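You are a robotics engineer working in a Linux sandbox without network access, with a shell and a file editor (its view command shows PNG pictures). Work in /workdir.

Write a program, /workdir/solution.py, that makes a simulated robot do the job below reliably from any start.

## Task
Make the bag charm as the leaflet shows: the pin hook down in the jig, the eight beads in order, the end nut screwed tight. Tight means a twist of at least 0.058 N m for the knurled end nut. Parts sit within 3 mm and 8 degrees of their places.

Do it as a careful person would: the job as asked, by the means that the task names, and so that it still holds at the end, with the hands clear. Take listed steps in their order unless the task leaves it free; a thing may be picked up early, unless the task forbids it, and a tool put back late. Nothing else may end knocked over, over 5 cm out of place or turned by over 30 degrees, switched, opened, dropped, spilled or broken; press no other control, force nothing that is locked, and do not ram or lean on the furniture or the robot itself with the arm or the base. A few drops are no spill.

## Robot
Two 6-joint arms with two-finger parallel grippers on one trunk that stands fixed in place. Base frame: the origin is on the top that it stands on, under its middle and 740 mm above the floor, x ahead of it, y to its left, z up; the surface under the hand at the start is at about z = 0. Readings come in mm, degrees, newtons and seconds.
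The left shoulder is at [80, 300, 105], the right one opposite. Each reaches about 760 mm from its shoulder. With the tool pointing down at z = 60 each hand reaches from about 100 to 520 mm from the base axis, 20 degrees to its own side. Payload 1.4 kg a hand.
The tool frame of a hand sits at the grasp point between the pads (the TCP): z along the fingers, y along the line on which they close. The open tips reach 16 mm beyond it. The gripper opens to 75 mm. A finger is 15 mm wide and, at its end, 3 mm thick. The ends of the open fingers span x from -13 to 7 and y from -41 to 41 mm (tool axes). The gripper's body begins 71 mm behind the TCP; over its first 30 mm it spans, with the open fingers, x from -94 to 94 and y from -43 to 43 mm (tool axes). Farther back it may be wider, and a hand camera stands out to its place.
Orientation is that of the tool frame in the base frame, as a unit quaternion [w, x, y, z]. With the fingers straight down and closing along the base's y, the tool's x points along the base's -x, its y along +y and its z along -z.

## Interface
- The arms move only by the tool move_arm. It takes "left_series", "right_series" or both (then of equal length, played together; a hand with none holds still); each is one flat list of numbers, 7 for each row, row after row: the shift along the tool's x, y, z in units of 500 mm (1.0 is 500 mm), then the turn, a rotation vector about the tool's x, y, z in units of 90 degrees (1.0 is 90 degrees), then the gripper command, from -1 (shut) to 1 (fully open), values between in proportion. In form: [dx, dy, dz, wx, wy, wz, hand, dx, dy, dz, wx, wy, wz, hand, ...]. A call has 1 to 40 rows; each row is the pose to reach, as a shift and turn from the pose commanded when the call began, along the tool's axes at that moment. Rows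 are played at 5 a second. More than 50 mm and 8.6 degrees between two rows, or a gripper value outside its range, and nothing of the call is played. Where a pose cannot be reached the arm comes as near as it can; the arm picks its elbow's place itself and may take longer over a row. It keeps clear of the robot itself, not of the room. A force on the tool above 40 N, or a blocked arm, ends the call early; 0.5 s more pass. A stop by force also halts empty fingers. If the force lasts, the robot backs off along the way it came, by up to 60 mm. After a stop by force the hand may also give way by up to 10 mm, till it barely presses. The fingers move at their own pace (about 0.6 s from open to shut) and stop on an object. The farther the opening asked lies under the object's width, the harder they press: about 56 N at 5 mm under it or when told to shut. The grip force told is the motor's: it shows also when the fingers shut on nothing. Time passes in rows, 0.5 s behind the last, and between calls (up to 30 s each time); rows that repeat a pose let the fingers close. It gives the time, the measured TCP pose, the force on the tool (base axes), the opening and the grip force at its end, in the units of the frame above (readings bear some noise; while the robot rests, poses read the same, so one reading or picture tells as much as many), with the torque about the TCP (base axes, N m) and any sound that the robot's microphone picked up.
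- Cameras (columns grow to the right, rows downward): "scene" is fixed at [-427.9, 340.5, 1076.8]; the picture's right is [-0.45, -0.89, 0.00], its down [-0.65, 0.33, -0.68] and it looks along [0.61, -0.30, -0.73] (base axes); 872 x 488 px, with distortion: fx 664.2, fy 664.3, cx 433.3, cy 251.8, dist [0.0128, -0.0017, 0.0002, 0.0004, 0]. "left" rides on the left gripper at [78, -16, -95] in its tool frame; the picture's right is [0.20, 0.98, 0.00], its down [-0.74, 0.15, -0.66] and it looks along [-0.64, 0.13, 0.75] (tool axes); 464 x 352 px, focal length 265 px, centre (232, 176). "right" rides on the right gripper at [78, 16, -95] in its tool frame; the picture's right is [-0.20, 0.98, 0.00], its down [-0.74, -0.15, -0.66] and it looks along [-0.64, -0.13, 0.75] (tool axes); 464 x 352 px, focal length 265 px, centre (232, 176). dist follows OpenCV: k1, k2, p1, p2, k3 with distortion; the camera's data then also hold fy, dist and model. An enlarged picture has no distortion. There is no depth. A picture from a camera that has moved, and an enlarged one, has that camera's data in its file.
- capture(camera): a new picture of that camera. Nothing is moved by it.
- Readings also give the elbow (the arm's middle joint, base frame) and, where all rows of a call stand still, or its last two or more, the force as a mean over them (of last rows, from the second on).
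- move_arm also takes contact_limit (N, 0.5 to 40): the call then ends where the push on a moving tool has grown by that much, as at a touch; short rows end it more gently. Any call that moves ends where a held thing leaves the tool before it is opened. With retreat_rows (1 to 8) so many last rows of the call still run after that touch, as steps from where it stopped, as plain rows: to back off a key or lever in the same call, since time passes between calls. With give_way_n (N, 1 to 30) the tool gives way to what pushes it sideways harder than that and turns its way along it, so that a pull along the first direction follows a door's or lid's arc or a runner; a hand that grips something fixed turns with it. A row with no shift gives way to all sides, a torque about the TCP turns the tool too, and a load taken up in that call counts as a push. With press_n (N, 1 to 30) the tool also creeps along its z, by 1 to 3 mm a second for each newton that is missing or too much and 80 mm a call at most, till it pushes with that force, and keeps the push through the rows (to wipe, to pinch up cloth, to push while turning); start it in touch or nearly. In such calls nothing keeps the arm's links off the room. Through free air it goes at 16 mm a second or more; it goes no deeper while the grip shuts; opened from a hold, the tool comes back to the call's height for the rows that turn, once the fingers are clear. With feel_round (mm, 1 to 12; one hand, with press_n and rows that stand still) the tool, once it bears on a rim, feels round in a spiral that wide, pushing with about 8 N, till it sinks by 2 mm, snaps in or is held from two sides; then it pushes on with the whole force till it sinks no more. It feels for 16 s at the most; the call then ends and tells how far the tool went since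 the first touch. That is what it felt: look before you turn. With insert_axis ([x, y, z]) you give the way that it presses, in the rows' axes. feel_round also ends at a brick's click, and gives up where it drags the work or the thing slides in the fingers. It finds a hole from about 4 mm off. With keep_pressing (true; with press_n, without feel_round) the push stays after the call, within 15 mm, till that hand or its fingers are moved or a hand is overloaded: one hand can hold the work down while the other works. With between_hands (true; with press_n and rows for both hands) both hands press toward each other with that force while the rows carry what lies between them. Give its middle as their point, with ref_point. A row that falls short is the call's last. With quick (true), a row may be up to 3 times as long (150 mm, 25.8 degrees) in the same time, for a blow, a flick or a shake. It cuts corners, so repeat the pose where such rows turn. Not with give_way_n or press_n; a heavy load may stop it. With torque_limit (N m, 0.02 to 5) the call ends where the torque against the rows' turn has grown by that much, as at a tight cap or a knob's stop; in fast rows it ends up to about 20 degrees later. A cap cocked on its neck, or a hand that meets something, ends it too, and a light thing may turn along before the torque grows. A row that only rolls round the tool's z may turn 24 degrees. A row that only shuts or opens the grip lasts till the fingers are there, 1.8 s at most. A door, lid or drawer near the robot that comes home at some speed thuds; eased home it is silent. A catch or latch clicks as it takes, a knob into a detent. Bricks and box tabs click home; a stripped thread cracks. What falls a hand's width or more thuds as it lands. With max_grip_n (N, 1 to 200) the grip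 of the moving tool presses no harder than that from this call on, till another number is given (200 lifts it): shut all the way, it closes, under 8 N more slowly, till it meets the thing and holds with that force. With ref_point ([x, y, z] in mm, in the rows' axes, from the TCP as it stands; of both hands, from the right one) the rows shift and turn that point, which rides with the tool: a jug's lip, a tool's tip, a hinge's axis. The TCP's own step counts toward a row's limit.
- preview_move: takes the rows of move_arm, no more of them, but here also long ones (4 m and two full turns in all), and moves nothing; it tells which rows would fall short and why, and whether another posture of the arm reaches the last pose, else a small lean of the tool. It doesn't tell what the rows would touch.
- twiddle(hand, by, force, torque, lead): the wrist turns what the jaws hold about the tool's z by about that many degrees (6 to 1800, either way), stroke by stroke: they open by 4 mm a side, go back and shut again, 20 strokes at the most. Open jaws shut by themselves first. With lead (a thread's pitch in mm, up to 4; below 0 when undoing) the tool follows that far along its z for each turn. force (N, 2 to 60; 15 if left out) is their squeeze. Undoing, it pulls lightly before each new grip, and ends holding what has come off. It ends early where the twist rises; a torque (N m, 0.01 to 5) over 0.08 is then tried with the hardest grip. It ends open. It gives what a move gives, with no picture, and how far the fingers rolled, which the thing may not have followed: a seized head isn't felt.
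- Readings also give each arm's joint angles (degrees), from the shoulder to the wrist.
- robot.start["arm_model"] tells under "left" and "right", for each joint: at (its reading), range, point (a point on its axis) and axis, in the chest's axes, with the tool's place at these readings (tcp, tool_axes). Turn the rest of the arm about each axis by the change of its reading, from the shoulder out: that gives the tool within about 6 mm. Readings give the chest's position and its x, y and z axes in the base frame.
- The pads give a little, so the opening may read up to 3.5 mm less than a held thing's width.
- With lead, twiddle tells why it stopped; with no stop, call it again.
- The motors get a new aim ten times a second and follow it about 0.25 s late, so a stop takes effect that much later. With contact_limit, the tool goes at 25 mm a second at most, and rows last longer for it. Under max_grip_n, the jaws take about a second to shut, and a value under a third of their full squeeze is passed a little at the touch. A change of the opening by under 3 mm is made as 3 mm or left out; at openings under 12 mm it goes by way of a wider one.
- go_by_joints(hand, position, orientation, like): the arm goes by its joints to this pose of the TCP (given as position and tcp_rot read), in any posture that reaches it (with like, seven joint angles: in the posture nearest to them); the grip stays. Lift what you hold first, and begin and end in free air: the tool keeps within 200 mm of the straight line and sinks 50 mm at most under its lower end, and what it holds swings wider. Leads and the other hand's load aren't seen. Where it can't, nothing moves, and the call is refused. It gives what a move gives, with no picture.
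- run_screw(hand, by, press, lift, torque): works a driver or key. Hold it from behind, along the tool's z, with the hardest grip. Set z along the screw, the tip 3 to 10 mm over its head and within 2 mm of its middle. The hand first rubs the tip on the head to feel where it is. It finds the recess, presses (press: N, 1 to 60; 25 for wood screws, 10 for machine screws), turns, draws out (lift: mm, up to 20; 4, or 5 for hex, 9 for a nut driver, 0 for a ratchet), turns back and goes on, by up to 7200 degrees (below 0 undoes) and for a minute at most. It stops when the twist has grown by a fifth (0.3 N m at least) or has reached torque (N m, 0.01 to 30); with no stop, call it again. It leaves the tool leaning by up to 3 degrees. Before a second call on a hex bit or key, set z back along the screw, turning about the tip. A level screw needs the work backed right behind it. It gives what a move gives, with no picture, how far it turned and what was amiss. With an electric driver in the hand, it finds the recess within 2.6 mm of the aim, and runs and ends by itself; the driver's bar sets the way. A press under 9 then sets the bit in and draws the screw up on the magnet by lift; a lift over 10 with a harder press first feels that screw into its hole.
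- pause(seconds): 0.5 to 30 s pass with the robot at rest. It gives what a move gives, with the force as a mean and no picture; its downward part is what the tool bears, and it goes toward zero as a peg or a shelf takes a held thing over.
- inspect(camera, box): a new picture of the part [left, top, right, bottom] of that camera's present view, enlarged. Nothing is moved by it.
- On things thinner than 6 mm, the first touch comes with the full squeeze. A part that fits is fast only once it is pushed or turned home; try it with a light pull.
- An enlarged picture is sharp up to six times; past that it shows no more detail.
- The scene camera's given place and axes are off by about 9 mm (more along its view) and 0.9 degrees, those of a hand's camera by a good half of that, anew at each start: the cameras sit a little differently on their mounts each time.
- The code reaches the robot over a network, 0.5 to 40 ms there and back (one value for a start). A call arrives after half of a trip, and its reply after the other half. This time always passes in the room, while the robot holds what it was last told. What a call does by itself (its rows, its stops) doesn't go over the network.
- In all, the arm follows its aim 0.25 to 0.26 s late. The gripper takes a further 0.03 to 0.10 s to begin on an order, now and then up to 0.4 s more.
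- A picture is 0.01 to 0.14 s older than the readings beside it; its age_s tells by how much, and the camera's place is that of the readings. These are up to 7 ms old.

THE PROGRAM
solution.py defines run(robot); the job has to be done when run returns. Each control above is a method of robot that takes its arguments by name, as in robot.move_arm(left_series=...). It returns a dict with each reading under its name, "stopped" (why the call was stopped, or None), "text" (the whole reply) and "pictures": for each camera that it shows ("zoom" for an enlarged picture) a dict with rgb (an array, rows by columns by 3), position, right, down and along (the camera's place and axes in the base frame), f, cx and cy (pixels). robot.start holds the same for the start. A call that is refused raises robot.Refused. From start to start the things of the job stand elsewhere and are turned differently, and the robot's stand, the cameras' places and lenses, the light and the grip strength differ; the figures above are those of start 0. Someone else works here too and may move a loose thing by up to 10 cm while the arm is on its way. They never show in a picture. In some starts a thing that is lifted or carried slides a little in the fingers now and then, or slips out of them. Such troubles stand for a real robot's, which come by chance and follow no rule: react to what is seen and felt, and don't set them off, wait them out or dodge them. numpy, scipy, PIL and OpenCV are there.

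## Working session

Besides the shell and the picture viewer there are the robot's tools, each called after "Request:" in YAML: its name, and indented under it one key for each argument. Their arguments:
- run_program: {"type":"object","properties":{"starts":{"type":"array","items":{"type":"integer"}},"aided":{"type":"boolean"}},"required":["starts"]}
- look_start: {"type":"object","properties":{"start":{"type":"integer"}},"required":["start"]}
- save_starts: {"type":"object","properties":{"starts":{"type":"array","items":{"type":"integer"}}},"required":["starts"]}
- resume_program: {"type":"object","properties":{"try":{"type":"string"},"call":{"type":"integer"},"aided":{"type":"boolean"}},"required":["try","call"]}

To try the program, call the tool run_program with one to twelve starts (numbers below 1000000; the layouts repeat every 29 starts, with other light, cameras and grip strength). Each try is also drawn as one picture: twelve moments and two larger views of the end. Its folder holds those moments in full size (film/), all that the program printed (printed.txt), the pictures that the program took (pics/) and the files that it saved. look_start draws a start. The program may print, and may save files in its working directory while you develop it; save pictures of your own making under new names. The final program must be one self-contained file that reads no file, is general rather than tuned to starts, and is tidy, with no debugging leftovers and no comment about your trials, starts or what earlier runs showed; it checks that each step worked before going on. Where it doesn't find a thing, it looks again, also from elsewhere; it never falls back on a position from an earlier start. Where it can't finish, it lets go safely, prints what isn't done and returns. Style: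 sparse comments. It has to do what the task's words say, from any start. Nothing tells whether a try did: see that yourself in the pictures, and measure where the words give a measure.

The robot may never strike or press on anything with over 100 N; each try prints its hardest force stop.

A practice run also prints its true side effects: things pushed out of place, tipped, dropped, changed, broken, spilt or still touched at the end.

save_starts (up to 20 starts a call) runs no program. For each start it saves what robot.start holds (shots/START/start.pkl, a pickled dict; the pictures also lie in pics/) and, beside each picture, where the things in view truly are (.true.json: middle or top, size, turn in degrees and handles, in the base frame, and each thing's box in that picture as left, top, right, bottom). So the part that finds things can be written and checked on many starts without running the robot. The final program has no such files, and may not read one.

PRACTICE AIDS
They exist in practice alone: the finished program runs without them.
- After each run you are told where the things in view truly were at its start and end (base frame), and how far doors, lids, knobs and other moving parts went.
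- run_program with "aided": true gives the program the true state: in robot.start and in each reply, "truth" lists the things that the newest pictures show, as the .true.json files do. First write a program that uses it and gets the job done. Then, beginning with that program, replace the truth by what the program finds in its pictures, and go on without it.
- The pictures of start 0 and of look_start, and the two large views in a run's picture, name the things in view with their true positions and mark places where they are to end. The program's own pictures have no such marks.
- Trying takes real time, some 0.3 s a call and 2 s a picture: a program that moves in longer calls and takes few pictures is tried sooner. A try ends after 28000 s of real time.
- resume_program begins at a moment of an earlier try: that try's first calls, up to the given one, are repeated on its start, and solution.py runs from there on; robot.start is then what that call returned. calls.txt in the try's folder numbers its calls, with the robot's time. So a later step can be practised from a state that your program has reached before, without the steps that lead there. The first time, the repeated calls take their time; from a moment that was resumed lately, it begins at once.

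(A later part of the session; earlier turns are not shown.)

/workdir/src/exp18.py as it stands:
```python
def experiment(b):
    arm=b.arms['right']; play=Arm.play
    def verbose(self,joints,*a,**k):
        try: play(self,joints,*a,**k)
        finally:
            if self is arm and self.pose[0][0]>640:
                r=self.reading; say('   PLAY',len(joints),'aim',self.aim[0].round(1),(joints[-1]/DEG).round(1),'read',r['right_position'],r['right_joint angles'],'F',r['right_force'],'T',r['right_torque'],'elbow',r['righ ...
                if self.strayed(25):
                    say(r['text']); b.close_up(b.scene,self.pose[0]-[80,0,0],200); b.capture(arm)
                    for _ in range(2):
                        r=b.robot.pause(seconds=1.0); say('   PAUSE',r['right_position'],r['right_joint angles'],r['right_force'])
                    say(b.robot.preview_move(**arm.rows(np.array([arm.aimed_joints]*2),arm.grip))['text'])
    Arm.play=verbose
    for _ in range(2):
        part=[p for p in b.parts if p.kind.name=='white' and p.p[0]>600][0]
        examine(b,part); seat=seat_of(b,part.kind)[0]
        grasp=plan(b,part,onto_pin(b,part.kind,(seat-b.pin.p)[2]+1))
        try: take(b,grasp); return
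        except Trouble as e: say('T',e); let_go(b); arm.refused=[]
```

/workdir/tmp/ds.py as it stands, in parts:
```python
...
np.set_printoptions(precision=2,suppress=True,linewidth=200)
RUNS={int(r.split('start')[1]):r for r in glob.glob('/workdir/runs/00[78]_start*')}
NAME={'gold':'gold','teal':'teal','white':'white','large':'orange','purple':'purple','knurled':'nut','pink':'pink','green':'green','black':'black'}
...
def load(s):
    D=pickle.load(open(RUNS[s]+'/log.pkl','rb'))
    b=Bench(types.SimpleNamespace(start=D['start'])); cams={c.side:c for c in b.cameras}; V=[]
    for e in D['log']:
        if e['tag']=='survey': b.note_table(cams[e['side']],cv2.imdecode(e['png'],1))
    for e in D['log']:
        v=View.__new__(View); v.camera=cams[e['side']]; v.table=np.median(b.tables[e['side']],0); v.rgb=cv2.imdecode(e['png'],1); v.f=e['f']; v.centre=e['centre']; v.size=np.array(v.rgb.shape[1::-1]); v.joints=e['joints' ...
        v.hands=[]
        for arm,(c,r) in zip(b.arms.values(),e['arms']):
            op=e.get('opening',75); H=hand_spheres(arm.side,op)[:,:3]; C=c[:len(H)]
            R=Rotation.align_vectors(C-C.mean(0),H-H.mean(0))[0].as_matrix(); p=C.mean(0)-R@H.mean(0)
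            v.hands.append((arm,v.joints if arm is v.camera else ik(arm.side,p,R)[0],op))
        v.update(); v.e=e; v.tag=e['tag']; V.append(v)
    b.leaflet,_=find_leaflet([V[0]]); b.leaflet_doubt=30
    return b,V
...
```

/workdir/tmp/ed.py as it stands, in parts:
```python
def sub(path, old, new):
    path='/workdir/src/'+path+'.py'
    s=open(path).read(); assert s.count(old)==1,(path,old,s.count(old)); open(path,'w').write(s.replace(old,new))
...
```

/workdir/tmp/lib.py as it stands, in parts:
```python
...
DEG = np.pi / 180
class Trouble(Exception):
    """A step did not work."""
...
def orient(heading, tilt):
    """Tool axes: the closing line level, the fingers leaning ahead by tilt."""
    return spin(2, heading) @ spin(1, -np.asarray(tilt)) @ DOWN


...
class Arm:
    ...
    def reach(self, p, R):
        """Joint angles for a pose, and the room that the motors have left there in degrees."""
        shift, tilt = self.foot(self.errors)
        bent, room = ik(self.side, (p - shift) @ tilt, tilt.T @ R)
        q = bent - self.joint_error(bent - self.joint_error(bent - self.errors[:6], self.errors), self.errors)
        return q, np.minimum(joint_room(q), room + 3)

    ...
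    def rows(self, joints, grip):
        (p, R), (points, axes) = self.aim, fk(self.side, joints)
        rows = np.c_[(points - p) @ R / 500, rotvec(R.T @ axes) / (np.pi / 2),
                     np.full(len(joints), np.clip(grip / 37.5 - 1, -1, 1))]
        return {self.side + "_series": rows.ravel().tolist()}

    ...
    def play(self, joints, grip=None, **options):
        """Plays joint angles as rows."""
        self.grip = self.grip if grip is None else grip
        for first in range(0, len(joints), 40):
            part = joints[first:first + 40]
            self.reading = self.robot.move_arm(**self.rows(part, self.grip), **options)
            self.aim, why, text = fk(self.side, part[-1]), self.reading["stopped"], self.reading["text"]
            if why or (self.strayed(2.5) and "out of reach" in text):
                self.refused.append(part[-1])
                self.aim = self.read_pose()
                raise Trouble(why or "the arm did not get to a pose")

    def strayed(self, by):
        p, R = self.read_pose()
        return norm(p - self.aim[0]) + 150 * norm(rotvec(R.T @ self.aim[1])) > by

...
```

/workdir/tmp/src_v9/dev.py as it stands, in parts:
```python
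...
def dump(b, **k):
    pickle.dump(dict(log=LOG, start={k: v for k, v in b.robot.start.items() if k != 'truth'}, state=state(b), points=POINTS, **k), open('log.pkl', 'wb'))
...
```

```bash
cd /workdir; export OMP_NUM_THREADS=1 OPENBLAS_NUM_THREADS=1; PYTHONPATH=tmp python - <<'EOF'
from ed import *
sub('arm','''                raise Trouble(why or "the arm did not get to a pose")
''','''                raise Trouble(why or "the arm did not get to a pose")
        if self.strayed(12):    # it may still be swinging
            self.reading = {**self.robot.pause(seconds=1.0), "text": text}
''')
EOF
./build.sh tmp/lib.py; cd tmp; python - <<'EOF'
from ds import *
E={}
for run in ('029_121','045_208','046_237'):
    D=pickle.load(open(glob.glob('/workdir/runs/'+run.replace('_','_start'))[0]+'/log.pkl','rb')); E[run]=[e.tolist() for e in D['state']['errors'][1:]]
    print(run,[(np.array(e[:6])/DEG).round(1) for e in E[run]])
open('../src/exp19.py','w').write('CAL=%r\n'%E+'''
def experiment(b):
    out={}
    for run,errors in CAL.items():
        for arm,e in zip(b.arms.values(),errors):
            arm.errors=np.array(e)
            for h,t,roll in itertools.product(range(-180,180,10),range(-50,55,5),(0,)):
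                R=orient(h*DEG,t*DEG); p=np.array([126.5,272.5,4.5])-R@[-1.5,0,14]
                q,room=arm.reach(np.array([p-50*R[:,2],p-15*R[:,2],p]),R)
                if room.min()<2: continue
                lead=np.linspace(arm.aimed_joints,q[0],30)
                text=b.robot.preview_move(**arm.rows(np.r_[lead,q],30))['text']
                out[run,arm.side,h,t]=(q,room,text)
    pickle.dump(out,open('map.pkl','wb'))
''')
EOF
cd ..; ./build.sh solution.py src/dev.py src/full.py src/exp19.py
```

```text
029_121 [array([ 0.4,  0.7, -0.3,  1.5,  1.6, -2.2]), array([ 0. ,  0.9, -0.6, -2.5, -0.8, -0.9])]
045_208 [array([ 0.1,  1. , -0.5,  1.8,  1.6, -2.2]), array([ 0. ,  0.4, -0.4, -3.1, -0.7, -0.7])]
046_237 [array([ 0.4,  1. , -0.5,  1.7,  1.6, -2. ]), array([-0. ,  0.8, -0.3, -3. , -0.8, -0.5])]
```

Request:
run_program:
  starts: [237]
  aided: true

```text
start 237: the program ran to its end; ended at 54 s after 1378 calls; force stops 0; side effects: none; picture: runs/051_start237/film.png
truly, at the start (base frame, mm): charm pin middle [430.0, -129.0, 22.0], turned 5.0 degrees; gold disc bead middle [126.0, 272.0, 5.0], turned 5.0 degrees; teal barrel bead middle [142.0, 105.0, 10.0], turned 15.0 degrees; white round bead middle [99.0, -86.0, 9.0], turned 12.0 degrees; large orange bead middle [354.0, 90.0, 12.0], turned 102.0 degrees; white round bead middle [441.0, 193.0, 9.0], turned -86.0 degrees; purple cube bead middle [126.0, 206.0, 9.0], turned 173.0 degrees; teal barrel bead middle [416.0, 369.0, 8.0], turned -160.0 degrees; gold disc bead middle [466.0, 84.0, 5.0], turned -43.0 degrees; knurled end nut middle [182.0, 62.0, 8.0], turned 160.0 degrees; bead board middle [331.0, 329.0, 8.0], turned -89.0 degrees; green cube bead middle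 [360.0, 384.0, 19.0], turned -89.0 degrees; black barrel bead middle [301.0, 329.0, 20.0], turned -89.0 degrees; pin rest middle [431.0, -132.0, 13.0], turned -85.0 degrees; pink round bead middle [335.0, -90.0, 19.0], turned -90.0 degrees; bead board middle [305.0, -90.0, 8.0], turned -90.0 degrees
truly, at the end (base frame, mm): charm pin middle [430.0, -129.0, 22.0], turned 5.0 degrees; gold disc bead middle [126.0, 272.0, 5.0], turned 5.0 degrees; teal barrel bead middle [142.0, 105.0, 10.0], turned 15.0 degrees; white round bead middle [99.0, -86.0, 9.0], turned 12.0 degrees; large orange bead middle [354.0, 90.0, 12.0], turned 102.0 degrees; white round bead middle [441.0, 193.0, 9.0], turned -86.0 degrees; purple cube bead middle [126.0, 206.0, 9.0], turned 173.0 degrees; teal barrel bead middle [416.0, 369.0, 8.0], turned -160.0 degrees; gold disc bead middle [466.0, 84.0, 5.0], turned -43.0 degrees; knurled end nut middle [182.0, 62.0, 8.0], turned 160.0 degrees; bead board middle [331.0, 329.0, 8.0], turned -89.0 degrees; green cube bead middle [360.0, 384.0, 19.0], turned -89.0 degrees; black barrel bead middle [301.0, 329.0, 20.0], turned -89.0 degrees; pin rest middle [431.0, -132.0, 13.0], turned -85.0 degrees; pink round bead middle [335.0, -90.0, 19.0], turned -90.0 degrees; bead board middle [305.0, -90.0, 8.0], turned -90.0 degrees
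```

```bash
cd /workdir && ls && wc -l src/*.py && cat build.sh
```

```text
__pycache__
build.sh
out.txt
pics
runs
shots
solution.py
src
start0
tile.py
tmp
   193 src/arm.py
   125 src/calib.py
   105 src/dev.py
    37 src/devlib.py
    48 src/exp1.py
    29 src/exp10.py
    39 src/exp11.py
    32 src/exp12.py
    26 src/exp13.py
    14 src/exp14.py
    22 src/exp15.py
    13 src/exp16.py
    13 src/exp17.py
    19 src/exp18.py
    15 src/exp19.py
    23 src/exp2.py
    37 src/exp3.py
    24 src/exp4.py
    26 src/exp5.py
    24 src/exp6.py
    16 src/exp7.py
    25 src/exp8.py
    38 src/exp9.py
   283 src/find.py
    54 src/full.py
   704 src/job.py
   157 src/kin.py
    91 src/kin0.py
   295 src/plan.py
   336 src/scene.py
   328 src/shapes.py
   127 src/survey.py
   268 src/vision.py
    98 src/world.py
  3684 total
#!/bin/bash
# build.sh out extra...
out=$1; shift
cat $(for m in kin world arm vision shapes calib scene survey find plan job; do [ -f src/$m.py ] && echo src/$m.py; done) "$@" > $out
```

```bash
cd /workdir && cat src/plan.py
```

```text
# ---------------------------------------------------------------- planning

LIFT, RETREAT = 50.0, 40.0


class Grasp:
    """How an arm holds a part: the part's place and axes in the tool's axes."""

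    def __init__(self, arm, part, p, R, width, opening):
        self.arm, self.part, self.p, self.R = arm, part, p, R
        self.width, self.opening, self.home = width, opening, None

    def tool(self, p, R):
        """The tool's pose that gives the part this pose."""
        R = R @ self.R.T
        return p - R @ self.p, R

    def held(self):
        p, R = self.arm.pose
        return p + R @ self.p, R @ self.R

    @property
    def pads(self):
        p, R = self.arm.pose
        return p + 12 * R[:, 2]

    def slip(self, p, R):
        """How far the pads would have moved on the part if it had this pose."""
        place, axes = self.held()
        return norm((self.pads - p) @ R - (self.pads - place) @ axes)

    def holds(self):
        return max(min(self.width, self.part.kind.width) - 4.5, 0.8) < self.arm.opening < self.width + 2.5

    def note(self, p, R):
        """Takes this as the part's present pose."""
        place, axes = self.arm.pose
        self.p, self.R = (p - place) @ axes, axes.T @ R
        spheres = self.part.spheres()
        self.arm.load = np.c_[self.p + spheres[:, :3] @ self.R.T, spheres[:, 3]]

    def bring(self, p, R, **options):
        self.arm.go(*self.tool(p, R), **options)


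def ways_to_take(part, anyhow):
    """Tool axes in the part's axes, the point on its axis to grip and the width there.

    Taken anyhow, it may be held by its ends or by a hand that is rolled to reach far, and a cube may be met askew.
    """
    kind, tilts = part.kind, np.arange(-180, 180, 5) * DEG
    if kind is PIN:
        around, tilt, station = grid(np.arange(0, 360, 10) * DEG, tilts, [36.0, 50, 65, 80, 95])
        axes = orient(around, tilt)
        short = ((np.array([[HOOK_END], [PIN_TIP]]) - station) * axes[:, 2, 2]).min(0) > -56     # of the fingers' roots
        return axes[short], station[short], np.full(short.sum(), kind.width)
    axes = orient(*grid(np.arange(0, 360, 90 if kind.square else 10) * DEG, tilts))
    ways = [(axes, kind.width)]
    if anyhow:
        ways += [(spin(0, s * np.pi / 2) @ orient(0.0, tilts), kind.height) for s in (-1, 1)]
    if anyhow and kind.square:
        ways += [(part.R.T @ spin(2, s * 18 * DEG) @ part.R @ axes, 1.26 * kind.width) for axes, _ in ways for s in (-1, 1)]
    elif anyhow:
        heading, tilt, roll = grid(*[np.arange(*span) * DEG for span in ((-90, 90, 7.5), (47.5, 56, 1.25), (-30, 31, 5))])
        ways.append((part.R.T @ orient(heading, tilt) @ spin(2, roll), kind.width))
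    widths = np.concatenate([np.full(len(axes), width) for axes, width in ways])
    return np.concatenate([axes for axes, _ in ways]), np.zeros(len(widths)), widths


def lift_from(arm, p):
    """The way up from a place; at arm's length it slants inward, beside the arm's foot outward."""
    outward = (p - shoulder(arm.side)) * [1, 1, 0]
    return LIFT * UP + unit(outward) * np.interp(norm(outward), [70, 130, 610, 810], [20, 0, 0, -100])[..., None]


def grasps(bench, arm, part, anyhow, without):
    """The ways in which the arm can take the part where it lies, with their merits."""
    axes, station, width = ways_to_take(part, anyhow)
    way, depth = grid(np.flatnonzero((part.R @ axes)[:, 2, 2] < (-0.56 if anyhow else -0.67)), [9.0, 11, 12.5, 14, 14.8])
    R = part.R @ axes[way]
    point = np.c_[np.where(R[:, 2, 0] > 0.3, -1.5, np.interp(depth, [9, 15], [-1.5, 1.5])), 0 * depth, depth]
    hold = point - station[way, None] * axes[way, 2]
    p = part.p - np.einsum("nij,nj->ni", R, hold)
    up = lift_from(arm, p)
    q, room = arm.reach(np.array([p, p - 15 * R[..., 2], p - LIFT * R[..., 2], p + 0.3 * up, p + up]), R)
    room, gap, play = room.min(0), np.zeros(len(p)), np.zeros(len(p))
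    without = [part, bench.other(arm), *without]
    deepest = np.full(len(axes), np.inf)
    for size, deep in itertools.product(np.unique(width), np.unique(depth)):
        test = np.flatnonzero((room > 4) & (width[way] == size) & (depth == deep) & (deepest[way] > deep - 2.2))
        for slack in (-3.0, 5.0, 9.0, 16.0)[part.placed:]:
            found = bench.clearance(arm, q[0, test], size + slack + 3, without)
            test, found = test[found > 1], found[found > 1]
            clear = bench.clearance(arm, q[1:, test], size + slack + 3, without).min(0) > 2
            test = test[clear]
            gap[test], play[test] = found[clear], slack
        deepest[way[test]] = np.minimum(deepest[way[test]], deep)
    merit = (0.2 * np.minimum(gap, 4) + 0.08 * play + 0.03 * np.minimum(room, 25) - 0.25 * np.maximum(depth - 10, 0)
             - 0.01 * station[way] - 2 * np.abs(R[:, 2, 1]) - 0.3 * np.maximum(width[way] - part.kind.width, 0))
    merit[play > 0] += 0.08 * np.minimum(leeway(arm, q[0, play > 0]), 15)
    return [(merit[i], Grasp(arm, part, hold[i], axes[way[i]].T, width[way[i]], width[way[i]] + play[i]))
            for i in np.flatnonzero(play > 0)]


def placing(bench, grasp, axes, places, need, merit=0.0):
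    """The best of these axes for taking the part down through the places, the first `need` at least.

    Gives its merit, the axes, the first place and the last clear one; or None.
    A part that is already held gets by with less room.
    """
    arm = grasp.arm
    least_room, least_gap = (1.5, -0.5) if len(arm.load) else (5, 1.5)
    places = np.broadcast_to(places, (len(axes),) + np.shape(places)[-2:])
    p, R = grasp.tool(places, axes[:, None])
    q, room = arm.reach(p, R)
    room = np.minimum.accumulate(np.minimum(room, arm.reach(p[:, -1:] - RETREAT * R[..., 2], R)[1] + 3), 1)
    merit = merit + 0.03 * np.minimum(room[:, need - 1], 25) + 0.2 * np.minimum(room[:, need - 1] - 5, 0)
    merit += bench.whim(len(merit))
    rows = np.flatnonzero((room[:, need - 1] > least_room) & (merit > -5))
    rows = rows[np.argsort(-merit[rows])[:24]]
    gap = np.minimum.accumulate(bench.clearance(arm, q[rows], grasp.width + 10, [grasp.part, bench.other(arm)]), 1)
    count = np.maximum(np.sum((gap > 1.5) & (room[rows] > 5), 1), need)
    options = [(merit[i] + 0.005 * norm(places[i, n - 1] - places[i, 0]) + 0.1 * min(clear, 5),
                axes[i], places[i, 0], places[i, n - 1])
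               for i, n, clear in zip(rows, count, gap[:, need - 1]) if clear > least_gap]
    return max(options, key=lambda option: option[0], default=None)


def permitted(grasp, vias):
    """Whether the robot's guard lets the hand go in, with a little to spare, and lift the part."""
    arm, (p, R) = grasp.arm, grasp.tool(*grasp.part.pose)
    nearest = min((foot for foot, _, _ in POSTS), key=lambda foot: norm(foot - p))
    steps = np.array([-LIFT * R[:, 2], -15 * R[:, 2], 2.5 * unit(nearest - p), lift_from(arm, p)])
    return arm.may_pass(arm.reach(p + steps, R)[0], grasp.opening, vias)


def pegged_to(bench, part):
    """The board on one of whose pegs a loose bead sits, or None."""
    for board in bench.boards if part.kind is not PIN else ():
        if to_fixture(part.p * [1, 1, 0], board, BOARD_BOXES[1:]) < part.kind.width / 2 - 2.5:
            return board
    return None


def propping(bench, grasp, board):
    """The merit and the pose of the other hand's shut fingers that hold a board down beside a grasp; or None."""
    helper, (centre, axes), bead = bench.other(grasp.arm), board, grasp.part.p * [1, 1, 0]
    side, heading, tilt = grid(*[np.arange(0, 360, 20) * DEG] * 2, np.array([-35, -30, 30]) * DEG)
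    spots, R = bead + 30 * spin(2, side) @ X, orient(heading, tilt)
    p = spots + (BOARD_TOP + 3) * UP - 16 * R[..., 2]
    q, room = helper.reach(np.array([p, p - 45 * R[..., 2], p - 90 * R[..., 2]]), R)
    inside = (BOARD_HALF - np.abs((spots - centre) @ axes)[:, :2]).min(1)
    good = (room > 5).all(0) & (inside > 8) & (to_fixture(spots, board, BOARD_BOXES[1:]) > 12)
    good[good] = bench.clearance(helper, q[:, good], 0, [grasp.arm, grasp.part, board]).min(0) > 3
    apart = np.full(len(p), -99.0)
    apart[good] = between_arms(helper.side, q[:, good], grasp.arm.reach(*grasp.tool(*grasp.part.pose))[0]).mean(0)
    merit = np.minimum(apart, 10) / 10 + inside / 40
    best = merit.argmax()
    return (merit[best], p[best], R[best]) if apart[best] > -30 else None


def plan(bench, part, goal, anyhow=False, without=()):
    """The best grasp from which goal(grasp) finds a placing, or None."""
    best = {}
    for arm in bench.arms.values():
        options, vias = sorted(grasps(bench, arm, part, anyhow, without), key=lambda option: -option[0]), []
        if options and bench.daring:
            p, R = options[0][1].tool(*part.pose)
            vias = (bench.way(arm, arm.reach(p - LIFT * R[:, 2], R)[0], 15.0) or [])[1:]
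        for merit, grasp in options:
            pose = np.r_[grasp.R[:, 2], grasp.R[:, 0], grasp.p @ grasp.R[:, 2] // 15] if part.kind is PIN else grasp.R[:, 2]
            key = arm, tuple(np.round(pose, 2))
            if key not in best and (not bench.daring or permitted(grasp, vias)):
                best[key] = merit, grasp
    leaning = {arm: 3 * bench.whim() for arm in bench.arms.values()}
    options = [(merit + found[0] + leaning[grasp.arm], grasp)
               for merit, grasp in best.values() for found in [goal(grasp)] if found]
    return max(options, key=lambda option: option[0], default=(0, None))[1]


def watch_merit(bench, grasp):
    """An arm whose foot is near the jig has little room to look at what the other one holds there."""
    return 0.025 * min(norm((bench.jig[0] - shoulder(bench.other(grasp.arm).side))[:2]) - 320, 0)


def into_jig(bench):
    centre, R = bench.jig
    places = centre + (JIG_TOP + np.array([[50], [35], [15], [0]])) * UP
    return lambda grasp: placing(bench, grasp, R @ spin(2, [0, np.pi]), places, 4, watch_merit(bench, grasp))


def slant_merit(grasp):
    return -1.5 * np.abs(grasp.R[0, 2] * np.sign(grasp.R[2, 2]) - 0.45)


def onto_pin(bench, kind, seat):
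    """The goal of a bead whose middle is to come to this height on the pin."""
    axes = bench.jig[1] @ spin(2, np.arange(0, 360, 90 if kind.square else 10) * DEG)
    axes = np.r_[axes, axes @ spin(0, np.pi)]
    heights = np.arange(seat, PIN_TIP + kind.height / 2 + 32, 6.0)[::-1]
    need = np.sum(heights > PIN_TIP - kind.height / 2 - 10)
    places = bench.pin.p + heights[:, None] * bench.pin.R[:, 2]
    return lambda grasp: placing(bench, grasp, axes, places, need, slant_merit(grasp) + watch_merit(bench, grasp))


def clear_turns(bench, grasp, place):
    """The longest clockwise row of yaws that a part held upright can take at a place and above it."""
    arm, yaws = grasp.arm, np.arange(0, -720, -5) * DEG
    p, R = grasp.tool(place + np.array([[[0]], [[15]], [[32]]]) * UP, spin(2, yaws[:72]))
    q, room = arm.reach(p, R)
    good = (room > 5).all(0) & (arm.reach(p[0] - 25 * R[..., 2], R)[1] > 2)
    if good.any():
        good[good] = bench.clearance(arm, q[:, good], grasp.opening, [grasp.part, bench.pin, bench.other(arm)]).min(0) > 1.5
    rows = ndimage.label(np.tile(good, 2))[0]
    yaws = yaws[rows == np.bincount(rows, rows > 0).argmax()] if good.any() else yaws[:0]
    return yaws[max(0, len(yaws) - 29) // 2:][:29]


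def onto_thread(bench, place):
    """The goal of the nut: over the pin, with room to turn it clockwise."""
    def goal(grasp):
        yaws = clear_turns(bench, grasp, place)
        merit = len(yaws) / 20 + slant_merit(grasp) + watch_merit(bench, grasp)
        return (merit, spin(2, yaws[1]), place + 30 * UP, place) if len(yaws) > 8 else None
    return goal


def crown_grasp(bench, part, place):
    """A grasp of the charm's top at a place that leaves room to turn, and its yaws."""
    options = [Grasp(arm, part, 13.3 * UP, orient(0.0, tilt * DEG).T, part.kind.width, 26.0)
               for tilt in (30, 25, 35, 40) for arm in bench.arms.values()]
    options = [(grasp, clear_turns(bench, grasp, place)) for grasp in options]
    grasp, yaws = max(options, key=lambda option: min(len(option[1]), 22))
    if len(yaws) < 9:
        raise Trouble("there is no room at the top of the charm")
    return grasp, yaws


def free_spot(bench, arm, part):
    inward, radius = grid(np.arange(-40, 100, 5) * DEG, np.arange(220, 400, 20.0))
    spots = shoulder(arm.side) * [1, 1, 0] + radius[:, None] * (spin(2, -SIDE[arm.side] * inward) @ X)
    radii = np.arange(0, 130 if part.kind is PIN else 80, 12)
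    heights = bench.distance(spots[:, None, None] + np.array([ring(r, 24, 24) for r in radii]), [part]).min(2)
    return spots[np.argmax(np.cumprod(heights > 22, 1).sum(1) - norm(spots - bench.jig[0]) / 200)]


def lies_free(bench, pin, spot, ways):
    """Whether the pin, laid about a spot in these directions, has bare table under it."""
    return bench.distance(spot + 24 * UP + np.arange(-95, 96, 10)[:, None] * ways[..., None, :], [pin]).min(-1) > 22


def handy_way(bench, arm, spot, part):
    """The direction in which a part lies best at a spot: away from the arm, or for the pin one that lets it reach the jig."""
    outward = unit((spot - shoulder(arm.side)) * [1, 1, 0])
    for angle in (90, -90, 125, -125, 0, 180) if part.kind is PIN else ():
        way = spin(2, -SIDE[arm.side] * angle * DEG) @ outward
        laid = Pin(lying_pin(spot + 4.5 * UP, way, np.pi / 2))
        if lies_free(bench, part, spot, way) and plan(bench, laid, into_jig(bench), without=[part]):
            return way, 1.0
    return outward, 0.2 if part.kind is PIN else 1.0


def onto_table(bench, part):
    """The goal of a part that is put down in a free place, upright or lying so that it can be taken well."""
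    spots = {arm: free_spot(bench, arm, part) for arm in bench.arms.values()}
    ways = {arm: handy_way(bench, arm, spot, part) for arm, spot in spots.items()}
    heading, tilt = grid(np.arange(0, 360, 15) * DEG, np.arange(-45, 46, 5) * DEG)
    kind, is_pin = part.kind, part.kind is PIN

    def goal(grasp):
        axes, (way, worth) = orient(heading, tilt) @ grasp.R, ways[grasp.arm]
        if 0.1 < abs(grasp.R[1, 2]) < 0.9 and not is_pin:
            axes = np.r_[axes, spin(2, np.unique(heading)) @ part.R]
        axis = axes[..., 2]
        slant, along = np.arccos(np.clip(axis[:, 2], -1, 1)) / DEG, unit(axis[:, :2]) @ way[:2]
        if kind.name not in ("nut", "pin"):
            slant, along = np.minimum(slant, 180 - slant), np.abs(along)
        merit = np.select([slant < (0 if is_pin else 16), np.abs(slant - 90) < (3 if is_pin else 31), slant > 170],
                          [4 - slant / 10, 2 * worth * along - np.abs(slant - 90) / 20, -9.0 if is_pin else -3.0], -9.0)
        if is_pin:
            merit[merit > -5] -= 3.0 * ~lies_free(bench, part, spots[grasp.arm], axis[merit > -5])
        low = np.full(len(axes), 7.5) if is_pin else -(axes[:, 2] @ kind.shape.points.T).min(1)
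        places = spots[grasp.arm] - 60 * is_pin * axis[:, None] + (low[:, None] + [LIFT, 20, 6, 3.5, 1.5])[..., None] * UP
        found = placing(bench, grasp, axes, places, 5, merit)
        return placing(bench, grasp, axes, places, 3, merit) if found is None and len(grasp.arm.load) else found
    return goal


def back_home(grasp):
    """The goal of a part that goes back with the hand to where that took it."""
    p, R = grasp.home
    place = p + R @ grasp.p
    return 0.0, R @ grasp.R, place + lift_from(grasp.arm, p), place + UP
```

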